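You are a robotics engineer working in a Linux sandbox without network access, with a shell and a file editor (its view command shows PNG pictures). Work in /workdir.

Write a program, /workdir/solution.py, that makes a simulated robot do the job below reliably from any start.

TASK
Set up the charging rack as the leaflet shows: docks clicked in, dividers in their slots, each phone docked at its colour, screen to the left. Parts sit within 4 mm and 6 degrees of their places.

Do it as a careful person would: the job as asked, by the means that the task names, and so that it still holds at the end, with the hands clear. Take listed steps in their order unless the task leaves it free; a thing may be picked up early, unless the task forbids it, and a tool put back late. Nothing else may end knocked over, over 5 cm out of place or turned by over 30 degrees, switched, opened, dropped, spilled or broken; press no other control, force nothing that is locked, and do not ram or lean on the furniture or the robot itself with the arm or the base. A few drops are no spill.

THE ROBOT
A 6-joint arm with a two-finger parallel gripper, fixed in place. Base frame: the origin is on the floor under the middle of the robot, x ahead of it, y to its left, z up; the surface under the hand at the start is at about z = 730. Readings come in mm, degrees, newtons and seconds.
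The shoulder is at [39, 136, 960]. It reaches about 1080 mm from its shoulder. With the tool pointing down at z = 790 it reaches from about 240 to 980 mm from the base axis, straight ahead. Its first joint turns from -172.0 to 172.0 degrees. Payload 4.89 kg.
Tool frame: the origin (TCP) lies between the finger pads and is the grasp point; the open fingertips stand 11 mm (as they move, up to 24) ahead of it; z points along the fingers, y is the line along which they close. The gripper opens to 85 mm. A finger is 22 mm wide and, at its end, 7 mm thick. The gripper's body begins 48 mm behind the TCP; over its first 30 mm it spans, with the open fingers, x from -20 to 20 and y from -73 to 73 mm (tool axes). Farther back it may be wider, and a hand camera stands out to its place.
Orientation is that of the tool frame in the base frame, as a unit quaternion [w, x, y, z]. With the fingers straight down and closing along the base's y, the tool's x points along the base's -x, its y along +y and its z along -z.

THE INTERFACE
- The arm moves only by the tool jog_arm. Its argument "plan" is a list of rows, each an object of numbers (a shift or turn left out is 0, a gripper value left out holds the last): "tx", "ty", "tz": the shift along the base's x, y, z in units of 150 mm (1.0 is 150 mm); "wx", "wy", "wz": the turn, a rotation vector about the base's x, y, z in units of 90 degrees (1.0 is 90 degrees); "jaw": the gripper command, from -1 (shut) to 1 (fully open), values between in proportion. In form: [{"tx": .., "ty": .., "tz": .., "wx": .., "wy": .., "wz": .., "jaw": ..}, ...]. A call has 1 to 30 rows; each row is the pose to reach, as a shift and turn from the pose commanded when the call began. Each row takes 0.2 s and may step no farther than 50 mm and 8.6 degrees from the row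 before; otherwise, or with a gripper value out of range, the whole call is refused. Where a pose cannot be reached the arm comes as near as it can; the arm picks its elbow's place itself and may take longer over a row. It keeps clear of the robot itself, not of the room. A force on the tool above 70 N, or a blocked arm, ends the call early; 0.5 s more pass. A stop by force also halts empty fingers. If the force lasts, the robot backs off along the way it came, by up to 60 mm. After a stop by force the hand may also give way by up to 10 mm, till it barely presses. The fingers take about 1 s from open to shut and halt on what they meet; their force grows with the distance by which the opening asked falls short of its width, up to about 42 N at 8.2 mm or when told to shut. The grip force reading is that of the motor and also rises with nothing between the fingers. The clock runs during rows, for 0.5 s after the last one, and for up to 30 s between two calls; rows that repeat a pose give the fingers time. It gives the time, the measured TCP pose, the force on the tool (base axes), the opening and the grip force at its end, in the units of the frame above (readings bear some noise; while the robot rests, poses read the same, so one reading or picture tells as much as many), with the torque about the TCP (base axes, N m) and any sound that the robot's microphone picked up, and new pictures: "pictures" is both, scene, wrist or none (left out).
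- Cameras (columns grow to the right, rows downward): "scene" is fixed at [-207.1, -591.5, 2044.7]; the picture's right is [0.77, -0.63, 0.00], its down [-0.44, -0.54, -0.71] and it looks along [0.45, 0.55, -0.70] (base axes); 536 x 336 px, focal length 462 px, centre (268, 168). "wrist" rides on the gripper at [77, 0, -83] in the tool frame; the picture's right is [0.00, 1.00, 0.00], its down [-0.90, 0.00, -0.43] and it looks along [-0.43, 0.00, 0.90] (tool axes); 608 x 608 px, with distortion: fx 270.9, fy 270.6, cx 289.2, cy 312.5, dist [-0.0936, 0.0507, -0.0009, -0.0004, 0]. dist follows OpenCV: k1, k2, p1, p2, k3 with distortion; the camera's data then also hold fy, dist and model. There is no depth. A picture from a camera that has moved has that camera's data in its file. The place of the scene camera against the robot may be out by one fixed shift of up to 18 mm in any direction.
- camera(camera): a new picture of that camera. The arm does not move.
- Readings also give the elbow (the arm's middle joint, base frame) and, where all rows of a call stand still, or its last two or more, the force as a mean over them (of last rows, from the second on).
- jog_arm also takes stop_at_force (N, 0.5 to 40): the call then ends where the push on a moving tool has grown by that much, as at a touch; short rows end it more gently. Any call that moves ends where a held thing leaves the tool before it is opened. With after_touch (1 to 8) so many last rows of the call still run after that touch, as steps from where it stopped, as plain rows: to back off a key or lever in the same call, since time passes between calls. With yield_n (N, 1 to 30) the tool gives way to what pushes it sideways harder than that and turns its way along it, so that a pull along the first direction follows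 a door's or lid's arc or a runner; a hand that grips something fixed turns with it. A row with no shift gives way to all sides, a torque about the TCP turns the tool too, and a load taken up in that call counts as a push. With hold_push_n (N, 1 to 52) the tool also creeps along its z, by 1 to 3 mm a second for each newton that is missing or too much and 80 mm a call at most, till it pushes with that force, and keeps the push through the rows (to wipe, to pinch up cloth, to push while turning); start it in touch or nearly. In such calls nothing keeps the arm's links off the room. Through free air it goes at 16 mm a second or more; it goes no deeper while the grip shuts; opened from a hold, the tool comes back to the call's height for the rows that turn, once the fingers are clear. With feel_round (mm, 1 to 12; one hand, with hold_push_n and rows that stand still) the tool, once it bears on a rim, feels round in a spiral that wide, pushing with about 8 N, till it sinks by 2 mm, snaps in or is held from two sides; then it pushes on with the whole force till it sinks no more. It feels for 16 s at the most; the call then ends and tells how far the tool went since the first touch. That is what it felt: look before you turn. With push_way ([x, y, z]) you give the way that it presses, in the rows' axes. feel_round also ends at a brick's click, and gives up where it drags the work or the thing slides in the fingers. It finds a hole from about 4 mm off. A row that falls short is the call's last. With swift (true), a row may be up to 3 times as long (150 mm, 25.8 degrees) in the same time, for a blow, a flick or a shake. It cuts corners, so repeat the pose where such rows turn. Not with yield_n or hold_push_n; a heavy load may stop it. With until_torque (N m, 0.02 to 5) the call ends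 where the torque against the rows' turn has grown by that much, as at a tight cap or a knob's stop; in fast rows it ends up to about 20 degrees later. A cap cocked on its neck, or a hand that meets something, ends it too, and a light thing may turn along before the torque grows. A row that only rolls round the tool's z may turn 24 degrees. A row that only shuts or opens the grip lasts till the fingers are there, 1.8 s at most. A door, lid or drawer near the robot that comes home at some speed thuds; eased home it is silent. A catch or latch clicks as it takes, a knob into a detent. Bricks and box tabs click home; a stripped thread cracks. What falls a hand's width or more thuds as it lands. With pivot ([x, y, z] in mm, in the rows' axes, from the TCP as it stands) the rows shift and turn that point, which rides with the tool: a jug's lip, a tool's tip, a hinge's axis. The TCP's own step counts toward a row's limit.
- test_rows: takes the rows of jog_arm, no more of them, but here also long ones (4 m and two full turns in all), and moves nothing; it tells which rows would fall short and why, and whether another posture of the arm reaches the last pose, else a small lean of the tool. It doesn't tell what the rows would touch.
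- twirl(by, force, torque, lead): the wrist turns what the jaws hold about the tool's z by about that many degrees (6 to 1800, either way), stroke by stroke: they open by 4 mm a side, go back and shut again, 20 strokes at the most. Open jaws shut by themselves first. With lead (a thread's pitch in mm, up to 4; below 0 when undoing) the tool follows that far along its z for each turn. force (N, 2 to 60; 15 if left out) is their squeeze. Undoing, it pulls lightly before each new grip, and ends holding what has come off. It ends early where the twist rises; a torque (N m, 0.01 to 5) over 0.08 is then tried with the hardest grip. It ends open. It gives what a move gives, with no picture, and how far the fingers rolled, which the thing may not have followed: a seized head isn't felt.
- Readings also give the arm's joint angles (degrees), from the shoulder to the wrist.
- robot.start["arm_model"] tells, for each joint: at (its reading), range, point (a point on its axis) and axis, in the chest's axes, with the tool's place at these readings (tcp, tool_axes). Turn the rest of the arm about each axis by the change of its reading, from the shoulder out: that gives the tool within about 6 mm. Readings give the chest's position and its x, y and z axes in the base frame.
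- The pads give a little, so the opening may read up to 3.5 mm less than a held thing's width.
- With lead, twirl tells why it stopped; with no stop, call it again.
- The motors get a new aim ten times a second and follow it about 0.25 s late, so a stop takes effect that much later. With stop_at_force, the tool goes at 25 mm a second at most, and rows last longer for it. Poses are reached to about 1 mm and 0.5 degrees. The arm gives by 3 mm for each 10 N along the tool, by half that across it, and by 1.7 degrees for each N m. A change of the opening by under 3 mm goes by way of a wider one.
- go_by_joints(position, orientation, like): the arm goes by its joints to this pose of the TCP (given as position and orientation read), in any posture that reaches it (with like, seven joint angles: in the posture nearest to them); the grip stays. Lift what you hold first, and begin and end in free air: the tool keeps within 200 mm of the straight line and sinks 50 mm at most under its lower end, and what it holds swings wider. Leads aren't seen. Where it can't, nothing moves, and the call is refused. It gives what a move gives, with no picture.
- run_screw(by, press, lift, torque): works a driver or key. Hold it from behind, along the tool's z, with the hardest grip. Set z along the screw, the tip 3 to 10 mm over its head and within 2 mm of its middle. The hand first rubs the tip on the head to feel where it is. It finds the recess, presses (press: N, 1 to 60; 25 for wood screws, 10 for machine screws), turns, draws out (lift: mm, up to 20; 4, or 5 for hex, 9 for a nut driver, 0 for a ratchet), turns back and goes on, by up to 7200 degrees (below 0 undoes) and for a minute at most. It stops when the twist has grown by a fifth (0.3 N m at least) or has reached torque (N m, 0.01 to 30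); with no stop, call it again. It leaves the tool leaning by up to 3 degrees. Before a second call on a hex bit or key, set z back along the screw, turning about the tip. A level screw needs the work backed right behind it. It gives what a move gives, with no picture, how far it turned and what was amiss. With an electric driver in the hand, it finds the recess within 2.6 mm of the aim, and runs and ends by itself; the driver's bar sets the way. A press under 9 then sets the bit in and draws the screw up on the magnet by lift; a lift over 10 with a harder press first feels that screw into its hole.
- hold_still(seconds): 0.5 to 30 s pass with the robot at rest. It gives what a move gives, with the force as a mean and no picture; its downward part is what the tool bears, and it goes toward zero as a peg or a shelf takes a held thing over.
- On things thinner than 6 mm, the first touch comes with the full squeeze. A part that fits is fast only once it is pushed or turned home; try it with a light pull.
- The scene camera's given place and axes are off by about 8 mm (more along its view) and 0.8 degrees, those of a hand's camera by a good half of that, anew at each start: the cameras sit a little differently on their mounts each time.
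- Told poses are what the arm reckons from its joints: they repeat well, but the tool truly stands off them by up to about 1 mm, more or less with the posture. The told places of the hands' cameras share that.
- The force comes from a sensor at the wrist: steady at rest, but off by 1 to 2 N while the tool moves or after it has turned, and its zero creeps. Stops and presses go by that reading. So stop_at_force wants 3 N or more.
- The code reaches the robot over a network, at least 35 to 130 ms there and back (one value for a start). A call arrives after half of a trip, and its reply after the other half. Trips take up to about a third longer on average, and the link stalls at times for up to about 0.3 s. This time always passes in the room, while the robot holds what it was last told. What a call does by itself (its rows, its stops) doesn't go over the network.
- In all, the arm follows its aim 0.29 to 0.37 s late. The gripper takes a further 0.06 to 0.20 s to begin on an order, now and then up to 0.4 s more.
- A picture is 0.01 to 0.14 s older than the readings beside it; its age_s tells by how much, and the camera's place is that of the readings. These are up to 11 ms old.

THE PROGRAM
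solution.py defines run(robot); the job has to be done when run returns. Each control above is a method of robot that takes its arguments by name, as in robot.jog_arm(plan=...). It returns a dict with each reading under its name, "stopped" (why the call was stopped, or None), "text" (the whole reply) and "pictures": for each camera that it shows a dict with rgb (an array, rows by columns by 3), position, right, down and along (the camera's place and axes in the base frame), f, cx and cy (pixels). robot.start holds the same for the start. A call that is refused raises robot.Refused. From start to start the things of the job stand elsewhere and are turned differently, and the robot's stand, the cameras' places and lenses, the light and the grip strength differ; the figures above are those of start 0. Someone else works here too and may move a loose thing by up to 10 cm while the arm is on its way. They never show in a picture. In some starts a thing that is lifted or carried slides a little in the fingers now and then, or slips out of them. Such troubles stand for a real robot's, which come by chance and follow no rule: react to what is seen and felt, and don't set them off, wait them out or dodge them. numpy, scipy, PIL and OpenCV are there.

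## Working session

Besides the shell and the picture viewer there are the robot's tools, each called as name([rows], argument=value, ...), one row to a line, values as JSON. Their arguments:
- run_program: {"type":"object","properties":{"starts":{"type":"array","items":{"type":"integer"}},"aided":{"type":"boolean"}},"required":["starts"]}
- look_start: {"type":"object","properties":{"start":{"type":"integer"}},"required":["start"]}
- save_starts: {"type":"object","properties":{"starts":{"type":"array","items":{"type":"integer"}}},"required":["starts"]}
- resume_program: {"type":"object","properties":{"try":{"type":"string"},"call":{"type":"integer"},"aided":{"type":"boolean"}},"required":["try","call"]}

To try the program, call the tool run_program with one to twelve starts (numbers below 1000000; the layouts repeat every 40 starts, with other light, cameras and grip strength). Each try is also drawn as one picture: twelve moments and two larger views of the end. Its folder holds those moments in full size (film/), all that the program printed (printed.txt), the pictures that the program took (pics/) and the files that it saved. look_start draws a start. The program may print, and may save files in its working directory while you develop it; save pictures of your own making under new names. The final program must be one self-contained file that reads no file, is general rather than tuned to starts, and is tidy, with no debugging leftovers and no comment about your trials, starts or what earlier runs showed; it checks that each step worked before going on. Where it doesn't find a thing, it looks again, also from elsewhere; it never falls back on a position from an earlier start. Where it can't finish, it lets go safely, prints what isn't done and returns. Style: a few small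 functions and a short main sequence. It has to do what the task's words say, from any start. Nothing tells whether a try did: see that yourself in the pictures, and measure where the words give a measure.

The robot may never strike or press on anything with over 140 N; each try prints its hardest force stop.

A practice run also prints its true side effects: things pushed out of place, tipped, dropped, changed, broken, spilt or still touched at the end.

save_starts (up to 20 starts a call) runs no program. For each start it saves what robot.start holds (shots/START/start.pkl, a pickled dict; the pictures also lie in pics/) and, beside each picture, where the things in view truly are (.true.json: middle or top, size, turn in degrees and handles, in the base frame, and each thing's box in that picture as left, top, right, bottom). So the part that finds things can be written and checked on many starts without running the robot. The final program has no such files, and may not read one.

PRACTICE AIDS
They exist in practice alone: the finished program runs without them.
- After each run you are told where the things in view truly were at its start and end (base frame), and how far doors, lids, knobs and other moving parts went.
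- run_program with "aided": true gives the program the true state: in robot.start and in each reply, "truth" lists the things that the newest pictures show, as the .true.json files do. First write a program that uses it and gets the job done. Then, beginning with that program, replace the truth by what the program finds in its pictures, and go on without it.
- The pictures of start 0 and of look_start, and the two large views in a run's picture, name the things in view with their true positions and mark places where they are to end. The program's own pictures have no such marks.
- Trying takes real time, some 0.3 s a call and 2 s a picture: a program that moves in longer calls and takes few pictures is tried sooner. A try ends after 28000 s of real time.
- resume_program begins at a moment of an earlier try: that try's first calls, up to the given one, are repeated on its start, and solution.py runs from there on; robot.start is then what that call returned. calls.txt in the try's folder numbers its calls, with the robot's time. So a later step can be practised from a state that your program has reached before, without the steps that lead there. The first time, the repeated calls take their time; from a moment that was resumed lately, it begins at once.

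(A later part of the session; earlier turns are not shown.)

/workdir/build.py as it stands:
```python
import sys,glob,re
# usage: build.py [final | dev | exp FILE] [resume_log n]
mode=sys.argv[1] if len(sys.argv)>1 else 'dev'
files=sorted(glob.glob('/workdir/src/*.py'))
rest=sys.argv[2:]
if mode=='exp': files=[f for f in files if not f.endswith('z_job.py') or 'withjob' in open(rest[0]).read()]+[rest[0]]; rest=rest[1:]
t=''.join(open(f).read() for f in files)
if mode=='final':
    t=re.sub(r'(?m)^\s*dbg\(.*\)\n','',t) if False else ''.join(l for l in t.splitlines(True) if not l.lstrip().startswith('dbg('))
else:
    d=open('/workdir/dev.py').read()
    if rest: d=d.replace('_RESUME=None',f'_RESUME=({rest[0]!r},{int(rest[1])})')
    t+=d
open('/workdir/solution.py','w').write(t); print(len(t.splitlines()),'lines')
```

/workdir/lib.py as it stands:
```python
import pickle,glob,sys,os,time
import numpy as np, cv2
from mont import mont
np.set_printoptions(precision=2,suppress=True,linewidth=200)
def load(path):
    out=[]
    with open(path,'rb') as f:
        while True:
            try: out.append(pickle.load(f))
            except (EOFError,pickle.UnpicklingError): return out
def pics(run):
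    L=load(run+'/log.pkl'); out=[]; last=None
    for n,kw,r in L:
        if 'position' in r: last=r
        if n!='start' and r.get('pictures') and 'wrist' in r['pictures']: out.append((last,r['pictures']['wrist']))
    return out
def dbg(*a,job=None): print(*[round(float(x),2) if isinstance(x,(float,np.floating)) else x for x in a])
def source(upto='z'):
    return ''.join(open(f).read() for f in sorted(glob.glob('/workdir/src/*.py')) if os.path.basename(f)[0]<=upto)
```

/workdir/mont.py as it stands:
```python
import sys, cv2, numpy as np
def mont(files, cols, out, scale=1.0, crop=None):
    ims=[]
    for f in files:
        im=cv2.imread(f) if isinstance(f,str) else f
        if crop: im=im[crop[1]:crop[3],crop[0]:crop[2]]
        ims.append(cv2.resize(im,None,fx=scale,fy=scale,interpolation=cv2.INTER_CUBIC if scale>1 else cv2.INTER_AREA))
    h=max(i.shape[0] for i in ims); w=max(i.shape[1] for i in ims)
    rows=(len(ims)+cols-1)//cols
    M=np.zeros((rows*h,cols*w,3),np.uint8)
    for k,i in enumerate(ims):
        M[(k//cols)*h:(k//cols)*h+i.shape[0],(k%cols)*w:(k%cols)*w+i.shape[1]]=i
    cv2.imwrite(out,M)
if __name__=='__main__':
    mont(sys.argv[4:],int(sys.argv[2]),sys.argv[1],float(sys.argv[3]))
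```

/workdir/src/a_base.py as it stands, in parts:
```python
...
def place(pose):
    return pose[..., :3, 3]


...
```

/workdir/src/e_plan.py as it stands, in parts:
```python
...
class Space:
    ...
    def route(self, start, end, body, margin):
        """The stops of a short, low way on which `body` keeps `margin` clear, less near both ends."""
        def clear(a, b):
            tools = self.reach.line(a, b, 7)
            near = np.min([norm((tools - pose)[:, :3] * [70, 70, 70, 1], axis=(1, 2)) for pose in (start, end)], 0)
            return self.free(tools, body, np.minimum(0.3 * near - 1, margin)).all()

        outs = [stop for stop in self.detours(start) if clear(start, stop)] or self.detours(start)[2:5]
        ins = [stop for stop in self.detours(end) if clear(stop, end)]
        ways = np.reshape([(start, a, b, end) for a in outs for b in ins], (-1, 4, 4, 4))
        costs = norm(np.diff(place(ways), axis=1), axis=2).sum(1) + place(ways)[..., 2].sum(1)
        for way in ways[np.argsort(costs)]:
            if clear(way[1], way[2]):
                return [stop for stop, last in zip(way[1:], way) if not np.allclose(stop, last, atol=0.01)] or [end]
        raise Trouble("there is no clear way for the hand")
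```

```bash
cd /workdir && python - <<'E'
p='src/e_plan.py'; t=open(p).read()
t=t.replace("+ place(ways)[..., 2].sum(1)","+ (place(ways) @ [0.4, 0, 1]).sum(1)")
t=t.replace('"""The stops of a short, low way on which `body` keeps `margin` clear, less near both ends."""','"""The stops of a short and low way, rather in front of the things than behind them,\n        on which `body` keeps `margin` clear; near both ends it may pass closer."""')
open(p,'w').write(t)
E
./py tmp/p1.py 2 | tail -20 | cut -c1-220; python build.py dev
```

```text
runs/010_start103
   dock [896. 476. 760.] True 18.0 34.0 [ 5. -0. 17.] [-3. 15. -0.] [-0. 15.  0.] 2 [(891, 476, 819), (781, 481, 819), (726, 486, 822)] 0.2 0.6
   dock [893. 426. 760.] True 18.0 34.0 [ 3. -0. 16.] [-3. 10. -0.] [-0. 10.  0.] 2 [(890, 426, 818), (781, 431, 818), (727, 436, 821)] 0.1 0.5
   dock [891. 376. 760.] True 18.0 34.0 [ 1. -0. 15.] [-3.  5. -0.] [-0.  5.  0.] 2 [(889, 376, 818), (780, 381, 818), (728, 386, 820)] 0.1 0.5
   dock [888. 326. 760.] True 18.0 34.0 [ 0. -0. 15.] [-3.  0. -0.] [-0. -0.  0.] 2 [(888, 326, 817), (779, 331, 817), (730, 336, 820)] 0.1 0.5
   dock [886. 276. 760.] True 18.0 34.0 [ 0. -0. 15.] [-3.  0. -0.] [-0. -0.  0.] 2 [(886, 276, 817), (776, 281, 817), (729, 286, 820)] 0.1 0.5
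   dock [884. 226. 760.] True 18.0 34.0 [ 0. -0. 15.] [-3.  0. -0.] [-0. -0.  0.] 2 [(884, 226, 817), (774, 231, 817), (729, 236, 820)] 0.1 0.5
   divider [779. 130. 765.] True 4.0 20.0 [ 0. -0. 33.] [-69.  -0.  -0.] [-0. -0.  0.] 2 [(779, 130, 841), (779, 130, 881), (730, 511, 885), (730, 511, 845)] 0.2 0.5
   divider [749. 119. 765.] True 4.0 20.0 [ 0. -0. 33.] [-69.  -0.  -0.] [-0. -0.  0.] 2 [(749, 119, 841), (709, 221, 881), (730, 461, 885), (730, 461, 845)] 0.2 0.6
   divider [719. 107. 765.] True 4.0 20.0 [ 0. -0. 33.] [-69.  -0.  -0.] [-0. -0.  0.] 2 [(719, 107, 841), (680, 210, 881), (730, 411, 885), (730, 411, 845)] 0.1 0.6
   divider [689.  96. 765.] True 4.0 20.0 [ 0. -0. 33.] [-69.  -0.  -0.] [-0. -0.  0.] 1 [(689, 96, 841), (650, 198, 881), (730, 361, 885), (730, 361, 845)] 0.1 0.6
   divider [659.  84. 765.] True 4.0 20.0 [ 0. -0. 33.] [-69.  -0.  -0.] [-0. -0.  0.] 1 [(659, 84, 841), (730, 311, 885), (730, 311, 845)] 0.1 0.6
   divider [629.  73. 765.] True 4.0 20.0 [ 0. -0. 33.] [-69.  -0.  -0.] [-0. -0.  0.] 1 [(629, 73, 841), (729, 261, 885), (729, 261, 845)] 0.1 0.5
   divider [599.  61. 765.] True 4.0 20.0 [ 0. -0. 33.] [-69.  -0.  -0.] [-0. -0.  0.] 1 [(599, 61, 841), (729, 211, 845)] 0.1 0.5
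   red phone [756. 633. 796.] True 58.0 74.0 [ 0.  1. 41.] [26. 10. -0.] [-90.  10.  -0.] 2 [(755, 632, 879), (763, 619, 919), (730, 487, 943), (730, 487, 903)] 0.2 0.6
   blue phone [643. 578. 796.] True 9.0 25.0 [-0.  0. 48.] [116.  -0.  -0.] [-0. -0.  0.] 2 [(643, 578, 886), (620, 437, 950), (730, 436, 910)] 0.1 0.5
   green phone [832. 669. 796.] True 58.0 74.0 [ 0.  6. 61.] [26. 30. -0.] [-90.  30.  -0.] 2 [(827, 667, 899), (914, 487, 939), (730, 392, 963), (730, 392, 923)] 0.7 0.7
   yellow phone [681. 596. 796.] True 9.0 25.0 [-0.  0. 48.] [116.  -0.  -0.] [-0. -0.  0.] 2 [(681, 596, 886), (620, 337, 950), (730, 336, 910)] 0.1 0.6
   white phone [794. 651. 796.] True 58.0 74.0 [ 0.  1. 37.] [26. 20. -0.] [-90.  20.  -0.] 2 [(794, 651, 875), (840, 286, 939), (730, 287, 899)] 0.2 0.6
   purple phone [718. 614. 796.] True 9.0 25.0 [-2.  0. 57.] [116.   5.  -0.] [-0.  5.  0.] 2 [(719, 613, 895), (620, 565, 895), (618, 237, 959), (728, 236, 919)] 0.1 0.6
1250 lines
```

run_program(starts=[120,157,139,126], aided=true)

```text
start 120: the program ran to its end; ended at 1556 s after 659 calls; force stops 1, the hardest at 70 N; side effects: none; picture: runs/011_start120/film.png
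truly, at the start (base frame, mm): black divider middle [496.0, 24.0, 766.0], turned -4.0 degrees; black divider middle [528.0, 21.0, 766.0], turned -4.0 degrees; black divider middle [560.0, 19.0, 766.0], turned -4.0 degrees; black divider middle [592.0, 17.0, 766.0], turned -4.0 degrees; black divider middle [624.0, 14.0, 766.0], turned -4.0 degrees; black divider middle [656.0, 12.0, 766.0], turned -4.0 degrees; black divider middle [688.0, 10.0, 766.0], turned -4.0 degrees; small red phone middle [612.0, 573.0, 796.0], turned -3.0 degrees; small blue phone middle [486.0, 580.0, 796.0], turned -3.0 degrees; small green phone middle [696.0, 569.0, 796.0], turned -3.0 degrees; small yellow phone middle [528.0, 578.0, 796.0], turned -3.0 degrees; small white phone middle [654.0, 571.0, 796.0], turned -3.0 degrees; small purple phone middle [570.0, 576.0, 796.0], turned -3.0 degrees; white dock middle [611.0, 490.0, 747.0], turned -75.0 degrees; white dock middle [713.0, 348.0, 756.0], turned -89.0 degrees; white dock middle [714.0, 298.0, 756.0], turned -89.0 degrees
truly, at the end (base frame, mm): black divider middle [580.0, 420.0, 770.0], turned 90.0 degrees; black divider middle [580.0, 370.0, 770.0], turned 90.0 degrees; black divider middle [580.0, 320.0, 770.0], turned 90.0 degrees; black divider middle [580.0, 270.0, 770.0], turned 90.0 degrees; black divider middle [580.0, 219.0, 770.0], turned 90.0 degrees; black divider middle [580.0, 170.0, 770.0], turned 90.0 degrees; black divider middle [380.0, 271.0, 732.0], turned 0.0 degrees; small red phone middle [612.0, 573.0, 796.0], turned -3.0 degrees; small blue phone middle [486.0, 580.0, 796.0], turned -3.0 degrees; small green phone middle [696.0, 569.0, 796.0], turned -3.0 degrees; small yellow phone middle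 [528.0, 578.0, 796.0], turned -3.0 degrees; small white phone middle [654.0, 571.0, 796.0], turned -3.0 degrees; small purple phone middle [570.0, 576.0, 796.0], turned -3.0 degrees; white dock middle [580.0, 395.0, 759.0], turned -90.0 degrees; white dock middle [580.0, 295.0, 759.0], turned -90.0 degrees; white dock middle [580.0, 245.0, 759.0], turned -90.0 degrees
Looking again: the dock has moved
Looking again: the divider cannot be turned the right way
Looking again: the divider cannot be turned the right way
Looking again: the divider cannot be turned the right way
Looking again: the divider cannot be turned the right way
Looking again: the divider cannot be turned the right way
Looking again: the divider cannot be turned the right way
Looking again: the divider cannot be turned the right way
Looking again: the divider is not in the fingers
Looking again: the divider cannot be turned the right way
Stopped because the divider cannot be turned the right way. Not in the rack: 3 x divider, 1 x red phone, 1 x blue phone, 1 x green phone, 1 x yellow phone, 1 x white phone, 1 x purple phone

start 157: the program ran to its end; ended at 1988 s after 786 calls; force stops 0; side effects: none; picture: runs/011_start157/film.png
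truly, at the start (base frame, mm): black divider middle [579.0, 100.0, 766.0], turned 15.0 degrees; black divider middle [610.0, 108.0, 766.0], turned 15.0 degrees; black divider middle [641.0, 116.0, 766.0], turned 15.0 degrees; black divider middle [672.0, 124.0, 766.0], turned 15.0 degrees; black divider middle [703.0, 132.0, 766.0], turned 15.0 degrees; black divider middle [734.0, 140.0, 766.0], turned 15.0 degrees; black divider middle [765.0, 148.0, 766.0], turned 15.0 degrees; small red phone middle [674.0, 680.0, 796.0], turned -5.0 degrees; small blue phone middle [548.0, 692.0, 796.0], turned -5.0 degrees; small green phone middle [757.0, 672.0, 796.0], turned -5.0 degrees; small yellow phone middle [590.0, 688.0, 796.0], turned -5.0 degrees; small white phone middle [715.0, 676.0, 796.0], turned -5.0 degrees; small purple phone middle [632.0, 684.0, 796.0], turned -5.0 degrees; white dock middle [789.0, 584.0, 747.0], turned 158.0 degrees; white dock middle [897.0, 577.0, 739.0], turned 1.0 degrees; white dock middle [837.0, 509.0, 756.0], turned -94.0 degrees
truly, at the end (base frame, mm): black divider middle [581.0, 92.0, 766.0], turned 16.0 degrees; black divider middle [612.0, 101.0, 766.0], turned 16.0 degrees; black divider middle [641.0, 109.0, 766.0], turned 16.0 degrees; black divider middle [479.0, 420.0, 732.0], turned 0.0 degrees; black divider middle [680.0, 470.0, 770.0], turned 90.0 degrees; black divider middle [680.0, 521.0, 770.0], turned 90.0 degrees; black divider middle [680.0, 570.0, 770.0], turned 90.0 degrees; small red phone middle [674.0, 680.0, 796.0], turned -5.0 degrees; small blue phone middle [548.0, 692.0, 796.0], turned -5.0 degrees; small green phone middle [757.0, 672.0, 796.0], turned -5.0 degrees; small yellow phone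 middle [590.0, 688.0, 796.0], turned -5.0 degrees; small white phone middle [715.0, 676.0, 796.0], turned -5.0 degrees; small purple phone middle [632.0, 684.0, 796.0], turned -5.0 degrees; white dock middle [680.0, 495.0, 759.0], turned 90.0 degrees; white dock middle [680.0, 545.0, 759.0], turned 90.0 degrees; white dock middle [680.0, 345.0, 759.0], turned -90.0 degrees
Looking again: the dock does not go in
Looking again: the dock does not go in
Looking again: the hand was stopped: stopped in row 8: the arm was blocked (forearm on something outside); the commanded pose is now the measured one
Looking again: the divider does not go in
Looking again: the divider cannot be turned the right way
Looking again: the divider cannot be turned the right way
Looking again: the divider cannot be turned the right way
Looking again: the divider cannot be turned the right way
Looking again: the divider cannot be turned the right way
Looking again: the divider cannot be turned the right way
Looking again: the divider cannot be turned the right way
Looking again: the divider cannot be turned the right way
Looking again: the divider cannot be turned the right way
Stopped because the divider cannot be turned the right way. Not in the rack: 7 x divider, 1 x red phone, 1 x blue phone, 1 x green phone, 1 x yellow phone, 1 x white phone, 1 x purple phone

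start 139: the program ran to its end; ended at 1641 s after 676 calls; force stops 1, the hardest at 70 N; side effects: none; picture: runs/011_start139/film.png
truly, at the start (base frame, mm): black divider middle [724.0, 14.0, 766.0], turned -1.0 degrees; black divider middle [756.0, 14.0, 766.0], turned -1.0 degrees; black divider middle [788.0, 13.0, 766.0], turned -1.0 degrees; black divider middle [820.0, 13.0, 766.0], turned -1.0 degrees; black divider middle [852.0, 13.0, 766.0], turned -1.0 degrees; black divider middle [884.0, 12.0, 766.0], turned -1.0 degrees; black divider middle [916.0, 12.0, 766.0], turned -1.0 degrees; small red phone middle [837.0, 540.0, 796.0], turned 5.0 degrees; small blue phone middle [711.0, 528.0, 796.0], turned 5.0 degrees; small green phone middle [920.0, 548.0, 796.0], turned 5.0 degrees; small yellow phone middle [753.0, 532.0, 796.0], turned 5.0 degrees; small white phone middle [879.0, 544.0, 796.0], turned 5.0 degrees; small purple phone middle [795.0, 536.0, 796.0], turned 5.0 degrees; white dock middle [882.0, 445.0, 747.0], turned 127.0 degrees; white dock middle [837.0, 328.0, 756.0], turned -95.0 degrees; white dock middle [833.0, 278.0, 756.0], turned -95.0 degrees
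truly, at the end (base frame, mm): black divider middle [730.0, 420.0, 770.0], turned 90.0 degrees; black divider middle [730.0, 370.0, 770.0], turned 90.0 degrees; black divider middle [730.0, 319.0, 770.0], turned 90.0 degrees; black divider middle [730.0, 270.0, 770.0], turned 90.0 degrees; black divider middle [730.0, 220.0, 770.0], turned 90.0 degrees; black divider middle [730.0, 170.0, 770.0], turned 90.0 degrees; black divider middle [530.0, 271.0, 732.0], turned 180.0 degrees; small red phone middle [837.0, 540.0, 796.0], turned 5.0 degrees; small blue phone middle [711.0, 528.0, 796.0], turned 5.0 degrees; small green phone middle [920.0, 548.0, 796.0], turned 5.0 degrees; small yellow phone middle [753.0, 532.0, 796.0], turned 5.0 degrees; small white phone middle [879.0, 544.0, 796.0], turned 5.0 degrees; small purple phone middle [795.0, 536.0, 796.0], turned 5.0 degrees; white dock middle [730.0, 345.0, 759.0], turned 90.0 degrees; white dock middle [730.0, 295.0, 759.0], turned -90.0 degrees; white dock middle [730.0, 245.0, 759.0], turned -90.0 degrees
Looking again: the divider is not in the fingers
Looking again: the divider cannot be turned the right way
Looking again: the divider cannot be turned the right way
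Looking again: the divider cannot be turned the right way
Looking again: the divider cannot be turned the right way
Looking again: the divider cannot be turned the right way
Looking again: the divider cannot be turned the right way
Looking again: the divider is not in the fingers
Looking again: the divider cannot be turned the right way
Stopped because the divider cannot be turned the right way. Not in the rack: 3 x divider, 1 x red phone, 1 x blue phone, 1 x green phone, 1 x yellow phone, 1 x white phone, 1 x purple phone

start 126: the program ran to its end; ended at 1443 s after 558 calls; force stops 1, the hardest at 70 N; side effects: none; picture: runs/011_start126/film.png
truly, at the start (base frame, mm): black divider middle [592.0, 58.0, 766.0], turned -9.0 degrees; black divider middle [624.0, 53.0, 766.0], turned -9.0 degrees; black divider middle [655.0, 48.0, 766.0], turned -9.0 degrees; black divider middle [687.0, 43.0, 766.0], turned -9.0 degrees; black divider middle [719.0, 38.0, 766.0], turned -9.0 degrees; black divider middle [750.0, 34.0, 766.0], turned -9.0 degrees; black divider middle [782.0, 29.0, 766.0], turned -9.0 degrees; small red phone middle [661.0, 636.0, 796.0], turned 31.0 degrees; small blue phone middle [553.0, 572.0, 796.0], turned 31.0 degrees; small green phone middle [734.0, 679.0, 796.0], turned 31.0 degrees; small yellow phone middle [589.0, 594.0, 796.0], turned 31.0 degrees; small white phone middle [697.0, 658.0, 796.0], turned 31.0 degrees; small purple phone middle [625.0, 615.0, 796.0], turned 31.0 degrees; white dock middle [861.0, 621.0, 739.0], turned -120.0 degrees; white dock middle [837.0, 506.0, 756.0], turned -93.0 degrees; white dock middle [835.0, 456.0, 756.0], turned -93.0 degrees
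truly, at the end (base frame, mm): black divider middle [680.0, 521.0, 770.0], turned 90.0 degrees; black divider middle [680.0, 470.0, 770.0], turned 90.0 degrees; black divider middle [480.0, 370.0, 732.0], turned -180.0 degrees; black divider middle [680.0, 220.0, 770.0], turned 90.0 degrees; small red phone middle [661.0, 636.0, 796.0], turned 31.0 degrees; small blue phone middle [553.0, 572.0, 796.0], turned 31.0 degrees; small green phone middle [734.0, 679.0, 796.0], turned 31.0 degrees; small yellow phone middle [589.0, 594.0, 796.0], turned 31.0 degrees; small white phone middle [697.0, 658.0, 796.0], turned 31.0 degrees; small purple phone middle [625.0, 615.0, 796.0], turned 31.0 degrees; white dock middle [680.0, 495.0, 759.0], turned -90.0 degrees; white dock middle [680.0, 445.0, 759.0], turned -90.0 degrees; white dock middle [680.0, 395.0, 759.0], turned -90.0 degrees; wooden phone holder middle [643.0, 626.0, 739.0], turned 31.0 degrees; wooden dock holder middle [834.0, 431.0, 739.0], turned -93.0 degrees; charging rack leaflet middle [1008.0, 460.0, 863.0], turned -88.0 degrees
Looking again: the divider does not go in
Looking again: the divider has moved
Looking again: the divider is not in the fingers
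Looking again: the divider is not in the fingers
Looking again: the divider is not in the fingers
Looking again: the divider cannot be turned the right way
Looking again: the divider is not in the fingers
Looking again: the divider cannot be turned the right way
Looking again: the divider cannot be turned the right way
Stopped because the divider cannot be turned the right way. Not in the rack: 3 x divider, 1 x red phone, 1 x blue phone, 1 x green phone, 1 x yellow phone, 1 x white phone, 1 x purple phone
```

```bash
cd /workdir; cut -c1-230 runs/011_start120/debug.txt | head -150
```

```text
[3 t=4.5 cpu=2] rack 0.98
[15 t=30.5 cpu=7] calibrated [ 0.56  3.31 -4.42  0.28 -0.09 -0.06] [579.26 269.26 751.51   0.05  -0.09  -0.46] 0.12 2499
[15 t=30.5 cpu=8] labels ['red phone', 'blue phone', 'green phone', 'yellow phone', 'white phone', 'purple phone']
[25 t=49.6 cpu=14] holder [ 0.31  0.04 -0.22 -0.32 -0.33 -0.34 -0.35 -0.4 ]
[25 t=49.6 cpu=14] holder [596.   574.49  86.41]
[25 t=49.6 cpu=14] holder [591.87 573.69  86.43]
[25 t=49.6 cpu=16] holder [0.75 0.75 0.75 0.65]
[25 t=49.6 cpu=16] holder [714.26 275.42   0.14]
[25 t=49.6 cpu=16] holder [713.06 272.03   0.42]
[25 t=49.6 cpu=17] holder [ 0.85 -0.22]
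[25 t=49.6 cpu=17] holder [588.1   15.46  86.12]
[25 t=49.6 cpu=17] holder [589.1   16.6   85.39]
[25 t=49.6 cpu=21] stock [8323, 5829]
[25 t=49.6 cpu=21] stock b0.6 y0.8 p0.9 r0.7 w0.5 g0.6
[25 t=49.6 cpu=22] stock [6469, 6469]
[25 t=49.6 cpu=22] stock w-0.9 w0.9 w0.9 w0.9 w0.9 w-0.9
[25 t=49.6 cpu=24] stock [6533, 6533]
[25 t=49.6 cpu=24] stock b0.3 b0.6 b0.6 b0.7 b0.7 b0.8 b0.8
[25 t=49.6 cpu=32] loose [-0.95 -0.95  0.06  0.06  0.07  0.07  0.04  0.04  0.07  0.07 -0.9  -0.9  -0.96 -0.96 -0.95 -0.93 -0.95 -0.95  0.93  0.95  0.89] [-3218.21 -3218.21    49.      49.      50.66    50.66    27.67    27.67    5
[25 t=49.6 cpu=35] rivals [[   0.75    0.41    0.59    0.42]
 [   0.92    0.68    0.91    0.66]
 [2440.   1896.17 2375.55 1890.02]]
[25 t=49.6 cpu=42] loose [-0.95 -0.95  0.06  0.06  0.07  0.07  0.04  0.04  0.07  0.07 -0.92 -0.92 -0.96 -0.96 -0.95 -0.93 -0.95 -0.95  0.95  0.89  0.86] [-3218.21 -3218.21    49.      49.      50.66    50.66    27.67    27.67    5
[25 t=49.6 cpu=45] rivals [[   0.95    0.62    0.8     0.45]
 [   0.94    0.59    0.94    0.58]
 [2384.58 1734.85 2357.57 1716.97]]
[25 t=49.6 cpu=45] survey
[25 t=49.6 cpu=45] grasp dock [611.05 489.3  750.71] True 66.0 82.0 [-0.   -0.75  8.57] [104.88   6.88  -0.36] [89.54  5.05 -0.09]
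[27 t=82.6 cpu=46] before pick dock [611.05 489.3  750.71   1.92  -0.11  14.87]
[27 t=82.6 cpu=46] at pick dock [610.34 489.42 750.36   2.62   0.14  14.74] 0.98 0.95
[30 t=88.9 cpu=46] gripped 66.0 [ 0.36  0.   -0.46]
[33 t=95.1 cpu=47] before hover [579.26 269.26 751.51   0.05  -0.09  -0.46]
[33 t=95.1 cpu=47] held 0.61 [-1.42 -0.12  1.61  0.02 -1.4   0.08]
[33 t=95.1 cpu=47] at hover 0.9 [578.73 269.05 751.65   0.05  -0.08  -0.47]
[35 t=98.8 cpu=47] lowered 6 [ 1.14  0.4   6.53  0.23 -0.09  0.06] 
[36 t=103.9 cpu=47] felt [ 0.54  2.96 -3.7   1.69  0.24  0.15] stopped in row 2: it sank and bears again, or is held from two sides; the commanded pose is now the measured one
[37 t=105.3 cpu=47] lowered 22 [ 0.53  2.86 -3.67  2.26  0.33  0.07] snap
[39 t=108.4 cpu=47] grasp dock [712.33 103.72 752.24] True 18.0 34.0 [-0.    0.   20.91] [-23.58  -0.25   1.4 ] [-0.47  0.08  0.05]
[41 t=114.3 cpu=48] before pick dock [712.33 103.72 752.24   1.43  -0.04 -23.58]
[41 t=114.3 cpu=48] at pick dock [712.4  103.91 752.     1.38  -0.   -20.18] 0.06 -0.57
[41 t=114.3 cpu=48] TROUBLE the dock has moved
[59 t=147.5 cpu=54] review blue phone [487.12 579.75 796.1 ] 0.56
[59 t=147.5 cpu=56] review yellow phone [529.05 577.23 796.11] 0.78
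[59 t=147.5 cpu=57] review purple phone [570.97 574.7  796.11] 0.85
[59 t=147.5 cpu=58] review red phone [612.9  572.18 796.11] 0.72
[59 t=147.5 cpu=60] review white phone [654.82 569.65 796.11] 0.52
[59 t=147.5 cpu=61] review green phone [696.74 567.13 796.12] 0.58
[59 t=147.5 cpu=63] review dock [712.7  346.75 760.35] 0.93
[59 t=147.5 cpu=64] review dock [713.06 296.75 760.34] 0.93
[59 t=147.5 cpu=65] review dock [713.43 246.75 760.34] 0.93
[59 t=147.5 cpu=66] review dock [713.8  196.75 760.33] 0.96
[59 t=147.5 cpu=67] review divider [493.85  23.96 765.86] 0.68
[59 t=147.5 cpu=68] review divider [525.75  21.44 765.86] 0.82
[59 t=147.5 cpu=69] review divider [557.65  18.92 765.86] 0.81
[59 t=147.5 cpu=70] review divider [589.56  16.4  765.85] 0.85
[59 t=147.5 cpu=72] review divider [621.46  13.88 765.85] 0.86
[59 t=147.5 cpu=73] review divider [653.36  11.36 765.85] 0.89
[59 t=147.5 cpu=74] review divider [685.26   8.84 765.85] 0.87
[59 t=147.5 cpu=87] loose [-0.93 -0.93  0.03  0.03  0.04  0.04  0.04  0.04  0.05  0.05 -0.92 -0.92 -0.06 -0.95 -0.96 -0.95 -0.96 -0.97  0.91  0.69  0.81] [-4383.62 -4383.62    37.85    37.85    57.79    57.79    83.76    83.76   1
[59 t=147.5 cpu=91] rivals [[   0.63    0.31    0.63    0.45]
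 [   0.93    0.77    0.85    0.94]
 [9743.62 7751.08 8824.34 8686.22]]
[59 t=147.5 cpu=91] reviewed
[59 t=147.5 cpu=91] grasp dock [686.32  93.42 738.97] True 66.0 82.0 [ -0.   -11.78   9.3 ] [-102.28   26.3    -0.6 ] [-90.42 -60.05   0.1 ]
[61 t=182.8 cpu=92] before pick dock [686.32  93.42 738.97 -85.88   9.81  -9.54]
[61 t=182.8 cpu=92] at pick dock [686.03  91.43 738.38 -79.16   9.45 -10.89] 0.57 0.97
[64 t=189.5 cpu=92] gripped 66.0 [-0.05 -0.   -0.88]
[67 t=197.3 cpu=93] before hover [578.73 269.05 751.65   0.05  -0.08  -0.47]
[67 t=197.3 cpu=93] held 0.93 [ 2.45 -0.64  0.33  0.05 -6.67  0.07]
[67 t=197.3 cpu=93] at hover 0.87 [578.42 269.23 750.64   0.06  -0.08  -0.45]
[69 t=201.0 cpu=93] lowered 6 [-0.02  1.44  9.01 -0.04  0.13  0.35] 
[70 t=204.6 cpu=93] felt [ 0.67  0.44 -0.8   0.72  0.72  0.06] stopped in row 2: it sank and bears again, or is held from two sides; the commanded pose is now the measured one
[71 t=205.9 cpu=93] lowered 22 [ 0.69  0.31 -1.16  0.5   0.49  0.1 ] snap
[73 t=209.0 cpu=93] grasp dock [712.7  346.75 760.35] True 18.0 34.0 [-0.    0.   15.91] [0.42 0.   0.01] [-0.45  0.08  0.06]
[76 t=217.4 cpu=94] before pick dock [712.7  346.75 760.35   0.01  -0.     0.42]
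[76 t=217.4 cpu=94] at pick dock [713.19 346.71 759.91   0.06   0.     0.18] 0.9 0.98
[79 t=223.5 cpu=94] gripped 18.0 [-0.51  0.   -0.58]
[82 t=229.6 cpu=95] before hover [578.42 269.23 750.64   0.06  -0.08  -0.45]
[82 t=229.6 cpu=95] held 0.7 [-0.68 -0.37  0.79 -0.12 -0.3   0.15]
[82 t=229.6 cpu=95] at hover 0.87 [579.3  268.65 751.09  -0.02  -0.07  -0.45]
[84 t=233.7 cpu=95] lowered 6 [ 0.81  0.01 -1.56  0.14 -0.35 -0.16] snap
[85 t=235.1 cpu=95] lowered 22 [ 0.81  0.01 -1.56  0.14 -0.35 -0.16] snap
[87 t=238.2 cpu=95] grasp dock [713.35 296.71 759.86] True 18.0 34.0 [-0.    0.   15.91] [ 0.18 -0.    0.06] [-0.45  0.07 -0.02]
[89 t=241.2 cpu=96] before pick dock [713.35 296.71 759.86   0.06   0.     0.18]
[89 t=241.2 cpu=96] at pick dock [713.5  296.78 759.92   0.05  -0.     0.25] 0.85 0.98
[92 t=247.2 cpu=96] gripped 18.0 [-0.3  -0.   -0.27]
[95 t=253.3 cpu=97] before hover [579.3  268.65 751.09  -0.02  -0.07  -0.45]
[95 t=253.3 cpu=97] held 0.65 [-0.52 -0.62  0.49 -0.23 -0.14  0.18]
[95 t=253.3 cpu=97] at hover 0.88 [579.52 268.7  750.99  -0.09  -0.07  -0.44]
[97 t=257.4 cpu=97] lowered 6 [ 0.54 -0.21 -1.09 -0.14 -0.08 -0.31] snap
[98 t=258.8 cpu=97] lowered 22 [ 0.54 -0.21 -1.09 -0.14 -0.08 -0.31] snap
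[100 t=261.9 cpu=97] grasp dock [713.72 246.78 759.88] True 18.0 34.0 [-0.    0.   15.91] [0.25 0.01 0.05] [-0.44  0.07 -0.09]
[102 t=264.8 cpu=98] before pick dock [713.72 246.78 759.88   0.05  -0.     0.25]
[102 t=264.8 cpu=98] at pick dock [714.44 247.06 760.05   0.08  -0.01   0.27] 0.9 0.98
[105 t=270.6 cpu=98] gripped 18.0 [ 0.04 -0.   -0.44]
[108 t=276.7 cpu=99] before hover [579.52 268.7  750.99  -0.09  -0.07  -0.44]
[108 t=276.7 cpu=99] held 0.71 [-0.84 -0.15  1.11 -0.15 -0.41  0.32]
[108 t=276.7 cpu=99] at hover 0.89 [580.14 268.97 750.72  -0.11  -0.06  -0.47]
[110 t=280.5 cpu=99] lowered 6 [-0.1  -0.13  8.28 -0.09 -0.01 -0.08] 
[111 t=283.9 cpu=99] felt [ 0.88  0.17 -1.12  0.14 -0.01 -0.08] stopped in row 2: it sank and bears again, or is held from two sides; the commanded pose is now the measured one
[112 t=285.3 cpu=99] lowered 22 [ 0.92  0.17 -1.12  0.14 -0.12 -0.08] snap
[114 t=288.4 cpu=99] grasp dock [714.68 197.06 759.98] True 18.0 34.0 [-0.    0.   15.91] [0.27 0.01 0.08] [-0.47  0.06 -0.11]
[116 t=291.3 cpu=100] before pick dock [714.68 197.06 759.98   0.08  -0.01   0.27]
[116 t=291.3 cpu=100] at pick dock [714.41 196.79 760.49   0.18  -0.02   0.24] 0.93 0.98
[119 t=297.1 cpu=100] gripped 18.0 [-0.8 -0.  -0.1]
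[122 t=303.1 cpu=101] before hover [580.14 268.97 750.72  -0.11  -0.06  -0.47]
[122 t=303.1 cpu=101] held 0.77 [-0.98 -0.85  1.19 -0.18 -0.4   0.02]
[122 t=303.1 cpu=101] at hover 0.9 [580.21 268.85 750.6   -0.08  -0.05  -0.48]
[124 t=307.1 cpu=101] lowered 6 [ 0.63 -0.27 -1.09 -0.08 -0.    0.12] snap
[125 t=308.5 cpu=101] lowered 22 [ 0.63 -0.37 -1.09 -0.08 -0.    0.23] snap
[137 t=327.6 cpu=104] review blue phone [487.12 579.75 796.1 ] 0.54
[137 t=327.6 cpu=105] review yellow phone [529.05 577.23 796.11] 0.8
[137 t=327.6 cpu=106] review purple phone [570.97 574.7  796.11] 0.85
[137 t=327.6 cpu=107] review red phone [612.9  572.18 796.11] 0.73
[137 t=327.6 cpu=107] review white phone [654.82 569.65 796.11] 0.55
[137 t=327.6 cpu=108] review green phone [696.74 567.13 796.12] 0.58
[137 t=327.6 cpu=109] review divider [493.85  23.96 765.86] 0.6
[137 t=327.6 cpu=110] review divider [525.75  21.44 765.86] 0.83
[137 t=327.6 cpu=110] review divider [557.65  18.92 765.86] 0.67
[137 t=327.6 cpu=111] review divider [589.56  16.4  765.85] 0.75
[137 t=327.6 cpu=112] review divider [621.46  13.88 765.85] 0.78
[137 t=327.6 cpu=113] review divider [653.36  11.36 765.85] 0.81
[137 t=327.6 cpu=113] review divider [685.26   8.84 765.85] 0.79
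[137 t=327.6 cpu=114] reviewed
[137 t=327.6 cpu=115] grasp divider [493.85  23.96 765.86] True 4.0 20.0 [-0.    0.   33.38] [-94.52   0.    -0.  ] [-0.48  0.05 -0.08]
[139 t=345.7 cpu=115] before pick divider [493.85  23.96 765.86  -0.     0.   -94.52]
[139 t=345.7 cpu=116] at pick divider [494.84  23.38 765.44  -0.13   0.02 -94.82] 0.64 0.89
[142 t=351.5 cpu=116] gripped 4.0 [-0.11  0.    0.32]
[145 t=360.4 cpu=116] before hover [580.21 268.85 750.6   -0.08  -0.05  -0.48]
[145 t=360.4 cpu=116] held 0.45 [-0.09 -0.09  0.88  0.12 -0.11  0.13]
[145 t=360.4 cpu=117] at hover 0.87 [578.51 268.4  750.49  -0.07  -0.05  -0.56]
[147 t=364.6 cpu=117] lowered 6 [ 0.71  0.53 -0.27  0.29 -0.29 -0.14] 
[148 t=366.0 cpu=117] lowered 22 [ 0.74  0.67 -0.47  0.18 -0.17 -0.14] 
[150 t=368.9 cpu=117] grasp divider [526.72  20.7  765.39] True 4.0 20.0 [-0.    0.   33.38] [-94.82   0.07  -0.09] [-0.56  0.05 -0.07]
[152 t=373.0 cpu=117] before pick divider [526.72  20.7  765.39  -0.13   0.02 -94.82]
[152 t=373.0 cpu=118] at pick divider [525.7   21.16 765.36  -0.2    0.01 -95.01] 0.73 0.89
[155 t=379.3 cpu=118] gripped 4.0 [0.01 0.   0.34]
[158 t=387.8 cpu=118] before hover [578.51 268.4  750.49  -0.07  -0.05  -0.56]
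[158 t=387.8 cpu=119] held 0.35 [ 0.   -0.02  1.03  0.18  0.11  0.1 ]
[158 t=387.8 cpu=119] at hover 0.88 [578.71 268.69 750.51  -0.04  -0.05  -0.52]
[160 t=392.1 cpu=119] lowered 6 [ 0.34 -0.25 -0.71 -0.02 -0.19  0.08] 
[161 t=393.5 cpu=119] lowered 22 [ 0.6   0.06 -0.91 -0.02  0.04  0.2 ] 
[163 t=396.6 cpu=119] grasp divider [557.58  18.36 765.29] True 4.0 20.0 [-0.    0.   33.38] [-95.01   0.12  -0.13] [-0.52  0.05 -0.04]
[165 t=400.8 cpu=120] before pick divider [557.58  18.36 765.29  -0.2    0.01 -95.01]
[165 t=400.8 cpu=120] at pick divider [557.38  18.83 765.49  -0.31   0.03 -95.02] 0.77 0.92
[168 t=406.8 cpu=120] gripped 4.0 [-0.19  0.   -0.23]
[171 t=415.7 cpu=121] before hover [578.71 268.69 750.51  -0.04  -0.05  -0.52]
[171 t=415.7 cpu=121] held 0.19 [ 0.07 -0.09  1.02  0.1   0.22 -0.06]
[171 t=415.7 cpu=121] at hover 0.87 [579.19 268.72 750.38  -0.02  -0.04  -0.49]
[173 t=419.9 cpu=121] lowered 6 [ 0.22  0.09 -0.59 -0.31 -0.08 -0.03] 
```

```bash
cd /workdir && cat > show.py <<'E'
import sys,re
# show.py run [from to] : compact debug log
run=sys.argv[1]; a,b=(int(sys.argv[2]),int(sys.argv[3])) if len(sys.argv)>3 else (0,9999)
skip=sys.argv[4].split(',') if len(sys.argv)>4 else ['review ','before ','holder','stock','loose',' [ ','rivals']
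for l in open(run+'/debug.txt'):
    m=re.match(r'\[(\d+) t=([\d.]+|None) cpu=(\d+)\] (.*)',l)
    if not m or not a<=int(m[1])<=b or any(m[4].startswith(s) for s in skip): continue
    t=re.sub(r' +',' ',m[4]).replace('[ ','[').replace(' ]',']')
    t=re.sub(r'(-?\d+\.\d+)',lambda x:('%.1f'%float(x[1])).replace('-0.0','0').replace('.0','') if abs(float(x[1]))>1.0 or '[' in t[:x.start()] and t[:x.start()].count('[')>t[:x.start()].count(']') else x[1],t)
    t=t.replace('stopped in row 2: ','').replace('; the commanded pose is now the measured one','').replace('it sank and bears again, or is held from two sides','SANK')
    print(m[1],t[:200])
E
python show.py runs/011_start120 174 300
```

```text
174 lowered 22 [0.3 0.3 -0.9 -0.3 0 0] 
176 grasp divider [589.3 16 765.4] True 4 20 [-0. 0. 33.4] [-95 0.2 -0.2] [-0.5 0 0]
178 at pick divider [588 16.2 765.2 -0.4 0.1 -95.4] 0.76 0.92
181 gripped 4 [0.2 0. 0.2]
184 held 0.2 [0.2 -0.2 0.9 0.1 0.3 -0.1]
184 at hover 0.84 [579.5 268.9 750.5 0 0 -0.5]
186 lowered 6 [0 0 -0.9 0.2 0. 0.2] 
187 lowered 22 [0.1 0.1 -0.9 0.2 0. 0.2] 
189 grasp divider [619.9 13.2 765] True 4 20 [-0. 0. 33.4] [-95.4 0.2 -0.4] [-0.5 0 0]
191 at pick divider [619.4 13.4 765.1 -0.6 0.3 -95.4] 0.77 0.92
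194 gripped 4 [0.1 0. 0.6]
197 held 0.23 [1. -0.8 -0.6 0.9 1.8 -0.6]
197 at hover 0.84 [579.8 268.9 750.7 0 0 -0.5]
199 lowered 6 [0.1 0.7 13.4 0.1 0.1 0.4] 
200 felt [-0.3 -0.8 -0.3 -1.3 -0.1 0.9] SANK
201 lowered 22 [-0.3 -0.9 -0.3 -1.4 -0.1 0.9] 
203 grasp divider [651.3 10.3 764.8] True 4 20 [-0. 0. 33.4] [-95.4 0.2 -0.5] [-0.5 0 0]
205 at pick divider [650.5 10.6 764.7 -0.6 0.3 -95.7] 0.74 0.92
208 gripped 4 [0.2 -0. -0.1]
211 held 0.21 [0.1 -0.1 0.2 0.2 0.3 0.1]
211 at hover 0.8 [580.1 268.9 750.5 0 0 -0.5]
213 lowered 6 [0.8 -0.2 -1.2 -0.3 -0.1 -0.2] 
214 lowered 22 [1 -0.1 -1.4 -0.3 -0.1 -0.2] 
216 grasp divider [682.4 7.4 764.4] True 4 20 [-0. 0. 33.4] [-95.7 0.2 -0.6] [-0.5 0 0]
218 at pick divider [681.7 7.5 764.8 -0.6 0.3 -95.9] 0.81 0.93
221 gripped 4 [0.1 0. -0.3]
224 held 0.83 [-0.2 0.2 1 0.1 0.1 0.2]
224 at hover 0.8 [580.4 269.1 750.6 0 0 -0.4]
226 lowered 6 [1.4 0.6 -2.2 -0.1 -0.3 0.2] 
227 lowered 22 [1.7 0.6 -2.2 -0.1 -0.2 0.2] 
239 sits divider [-2.4 -0.5 -2.2 -2.9 1.9 -0.8]
239 sits divider [-0.3 1.2 -1.6 0.6 -2.2 0.5]
239 sits divider [-0.9 0.1 -2.4 -1.3 0.2 1.6]
239 sits divider [0.1 0.5 -1.8 -1.2 4.4 0]
239 sits divider [1.1 -0.3 1.4 -0.1 0.9 0.8]
239 sits divider [0.6 -2.8 7.1 1.9 0.5 -0.3]
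239 sits divider [-1.1 0.9 3.4 -4.8 -1.4 -1]
239 reviewed
239 grasp divider [578.1 120.1 773] False 70 85 [-0. -17.6 2.2] [-90.5 -60.2 1.8] [-45. 25. 0.]
242 at pick divider [579.4 120.3 771.2 -2.2 0 -0.7] 0.68 0.79
245 gripped 70 [0.1 0. -0.5]
248 lowered 6 [0.4 0.2 0.2 -0.3 0.1 0] 
250 grasp divider [380.6 271.1 731.8] False 70 85 [-0. -15.5 -6.] [-45.1 0.3 0] [0. 0. 0.]
252 at pick divider [380.9 270.4 730.2 -84.2 -34.9 35] 0.96 0.98
255 gripped 70 [-0.4 -0. -1.4]
258 lowered 6 [0 1.7 -0.2 -0.3 0.2 0.3] 
260 grasp divider [380.6 270.7 730.3] False 70 85 [-0. -17.5 -6.] [-0.2 0.3 -0.3] [0. 0. 0.]
262 at pick divider [380. 270.7 729.9 -69.2 -68.6 68.9] 0.96 0.97
265 gripped 70 [0.6 -0. -0.1]
268 lowered 6 [0.6 2 -0.2 0.2 -0.3 0.1] 
270 grasp divider [380.6 271.2 730] False 70 85 [-0. -17.5 -6.] [0.3 -0.2 -0.1] [0. 0. 0.]
272 at pick divider [380.2 271.3 729.8 -68.6 -69.2 69.4] 0.96 0.97
275 gripped 70 [-0.3 -0. -0.2]
278 lowered 6 [-0.1 1.7 0. 0.3 -0.3 0.1] 
280 TROUBLE the divider cannot be turned the right way
290 sits divider [-0.5 0.8 -2.7 -0.7 0.4 -0.5]
290 sits divider [-0.4 0.8 -1.3 0.2 -0.6 0.9]
290 sits divider [-0.5 -0.1 -2.3 -1.9 0.6 1.7]
290 sits divider [0.9 0.4 0 -0.6 2.7 -0.1]
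290 sits divider [2.1 -2.3 -1.5 -3.2 -0.8 -1.1]
290 reviewed
290 grasp divider [380.4 270.6 730.3] False 70 85 [-0. -16.5 -6.] [0.3 -0.3 -0.1] [0. 0. 0.]
292 at pick divider [379.7 270.8 730 -68.9 -69.2 69.6] 0.96 0.98
295 gripped 70 [-0.2 -0. -0.3]
298 lowered 6 [0.1 1.9 0.1 -0.1 0.1 0.1] 
300 grasp divider [380.3 270.8 730.1] False 70 85 [-0. -17.5 -6.] [-0.1 0.1 -0.1] [0. 0. 0.]
```

```bash
cd /workdir && cat > tr.py <<'E'
from lib import *
# tr.py run name from to: truth changes of things
run,name=sys.argv[1:3]; a,b=(int(sys.argv[3]),int(sys.argv[4])) if len(sys.argv)>4 else (0,9999)
seen=set()
for n,(c,kw,r) in enumerate(load(run+'/log.pkl')):
    if n>b: break
    for t in r.get('truth') or []:
        k=(t['name'],tuple(np.round(np.array(t['centre'])/4)),round(t['tilt']/5))
        if name in t['name'] and k not in seen:
            seen.add(k)
            if n>=a: print(n,t['name'],t['centre'],t['yaw'],t['tilt'],t['size'])
    if n>=a and r.get('stopped') and 'as was asked' not in r['stopped'] and 'it sank' not in r['stopped']: print(n,'STOP',r['stopped'][:120],r['position'],r['ft_force'])
E
./py tr.py runs/011_start120 dock 0 60; ./py tr.py runs/011_start120 xx
```

```text
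0 white dock [611.0, 490.0, 747.0] -75.0 0 [18.0, 66.0, 34.0]
0 white dock [713.0, 348.0, 756.0] -89.0 0 [18.0, 66.0, 34.0]
0 white dock [714.0, 298.0, 756.0] -89.0 0 [18.0, 66.0, 34.0]
30 white dock [609.0, 490.0, 747.0] -75.0 0 [18.0, 66.0, 34.0]
31 white dock [610.0, 490.0, 789.0] -75.0 0 [18.0, 66.0, 34.0]
32 white dock [580.0, 387.0, 803.0] -90.0 3 [18.0, 66.0, 34.0]
34 white dock [580.0, 392.0, 790.0] -90.0 4 [18.0, 66.0, 34.0]
35 white dock [580.0, 393.0, 769.0] -90.0 4 [18.0, 66.0, 34.0]
36 white dock [580.0, 395.0, 759.0] -90.0 1 [18.0, 66.0, 34.0]
595 STOP stopped in row 1: the force on the tool passed its limit at 70 N (the readings are from after the stop); the commanded p [388.9, 270.3, 757.5] [2.2, 0.0, 1.4]
```

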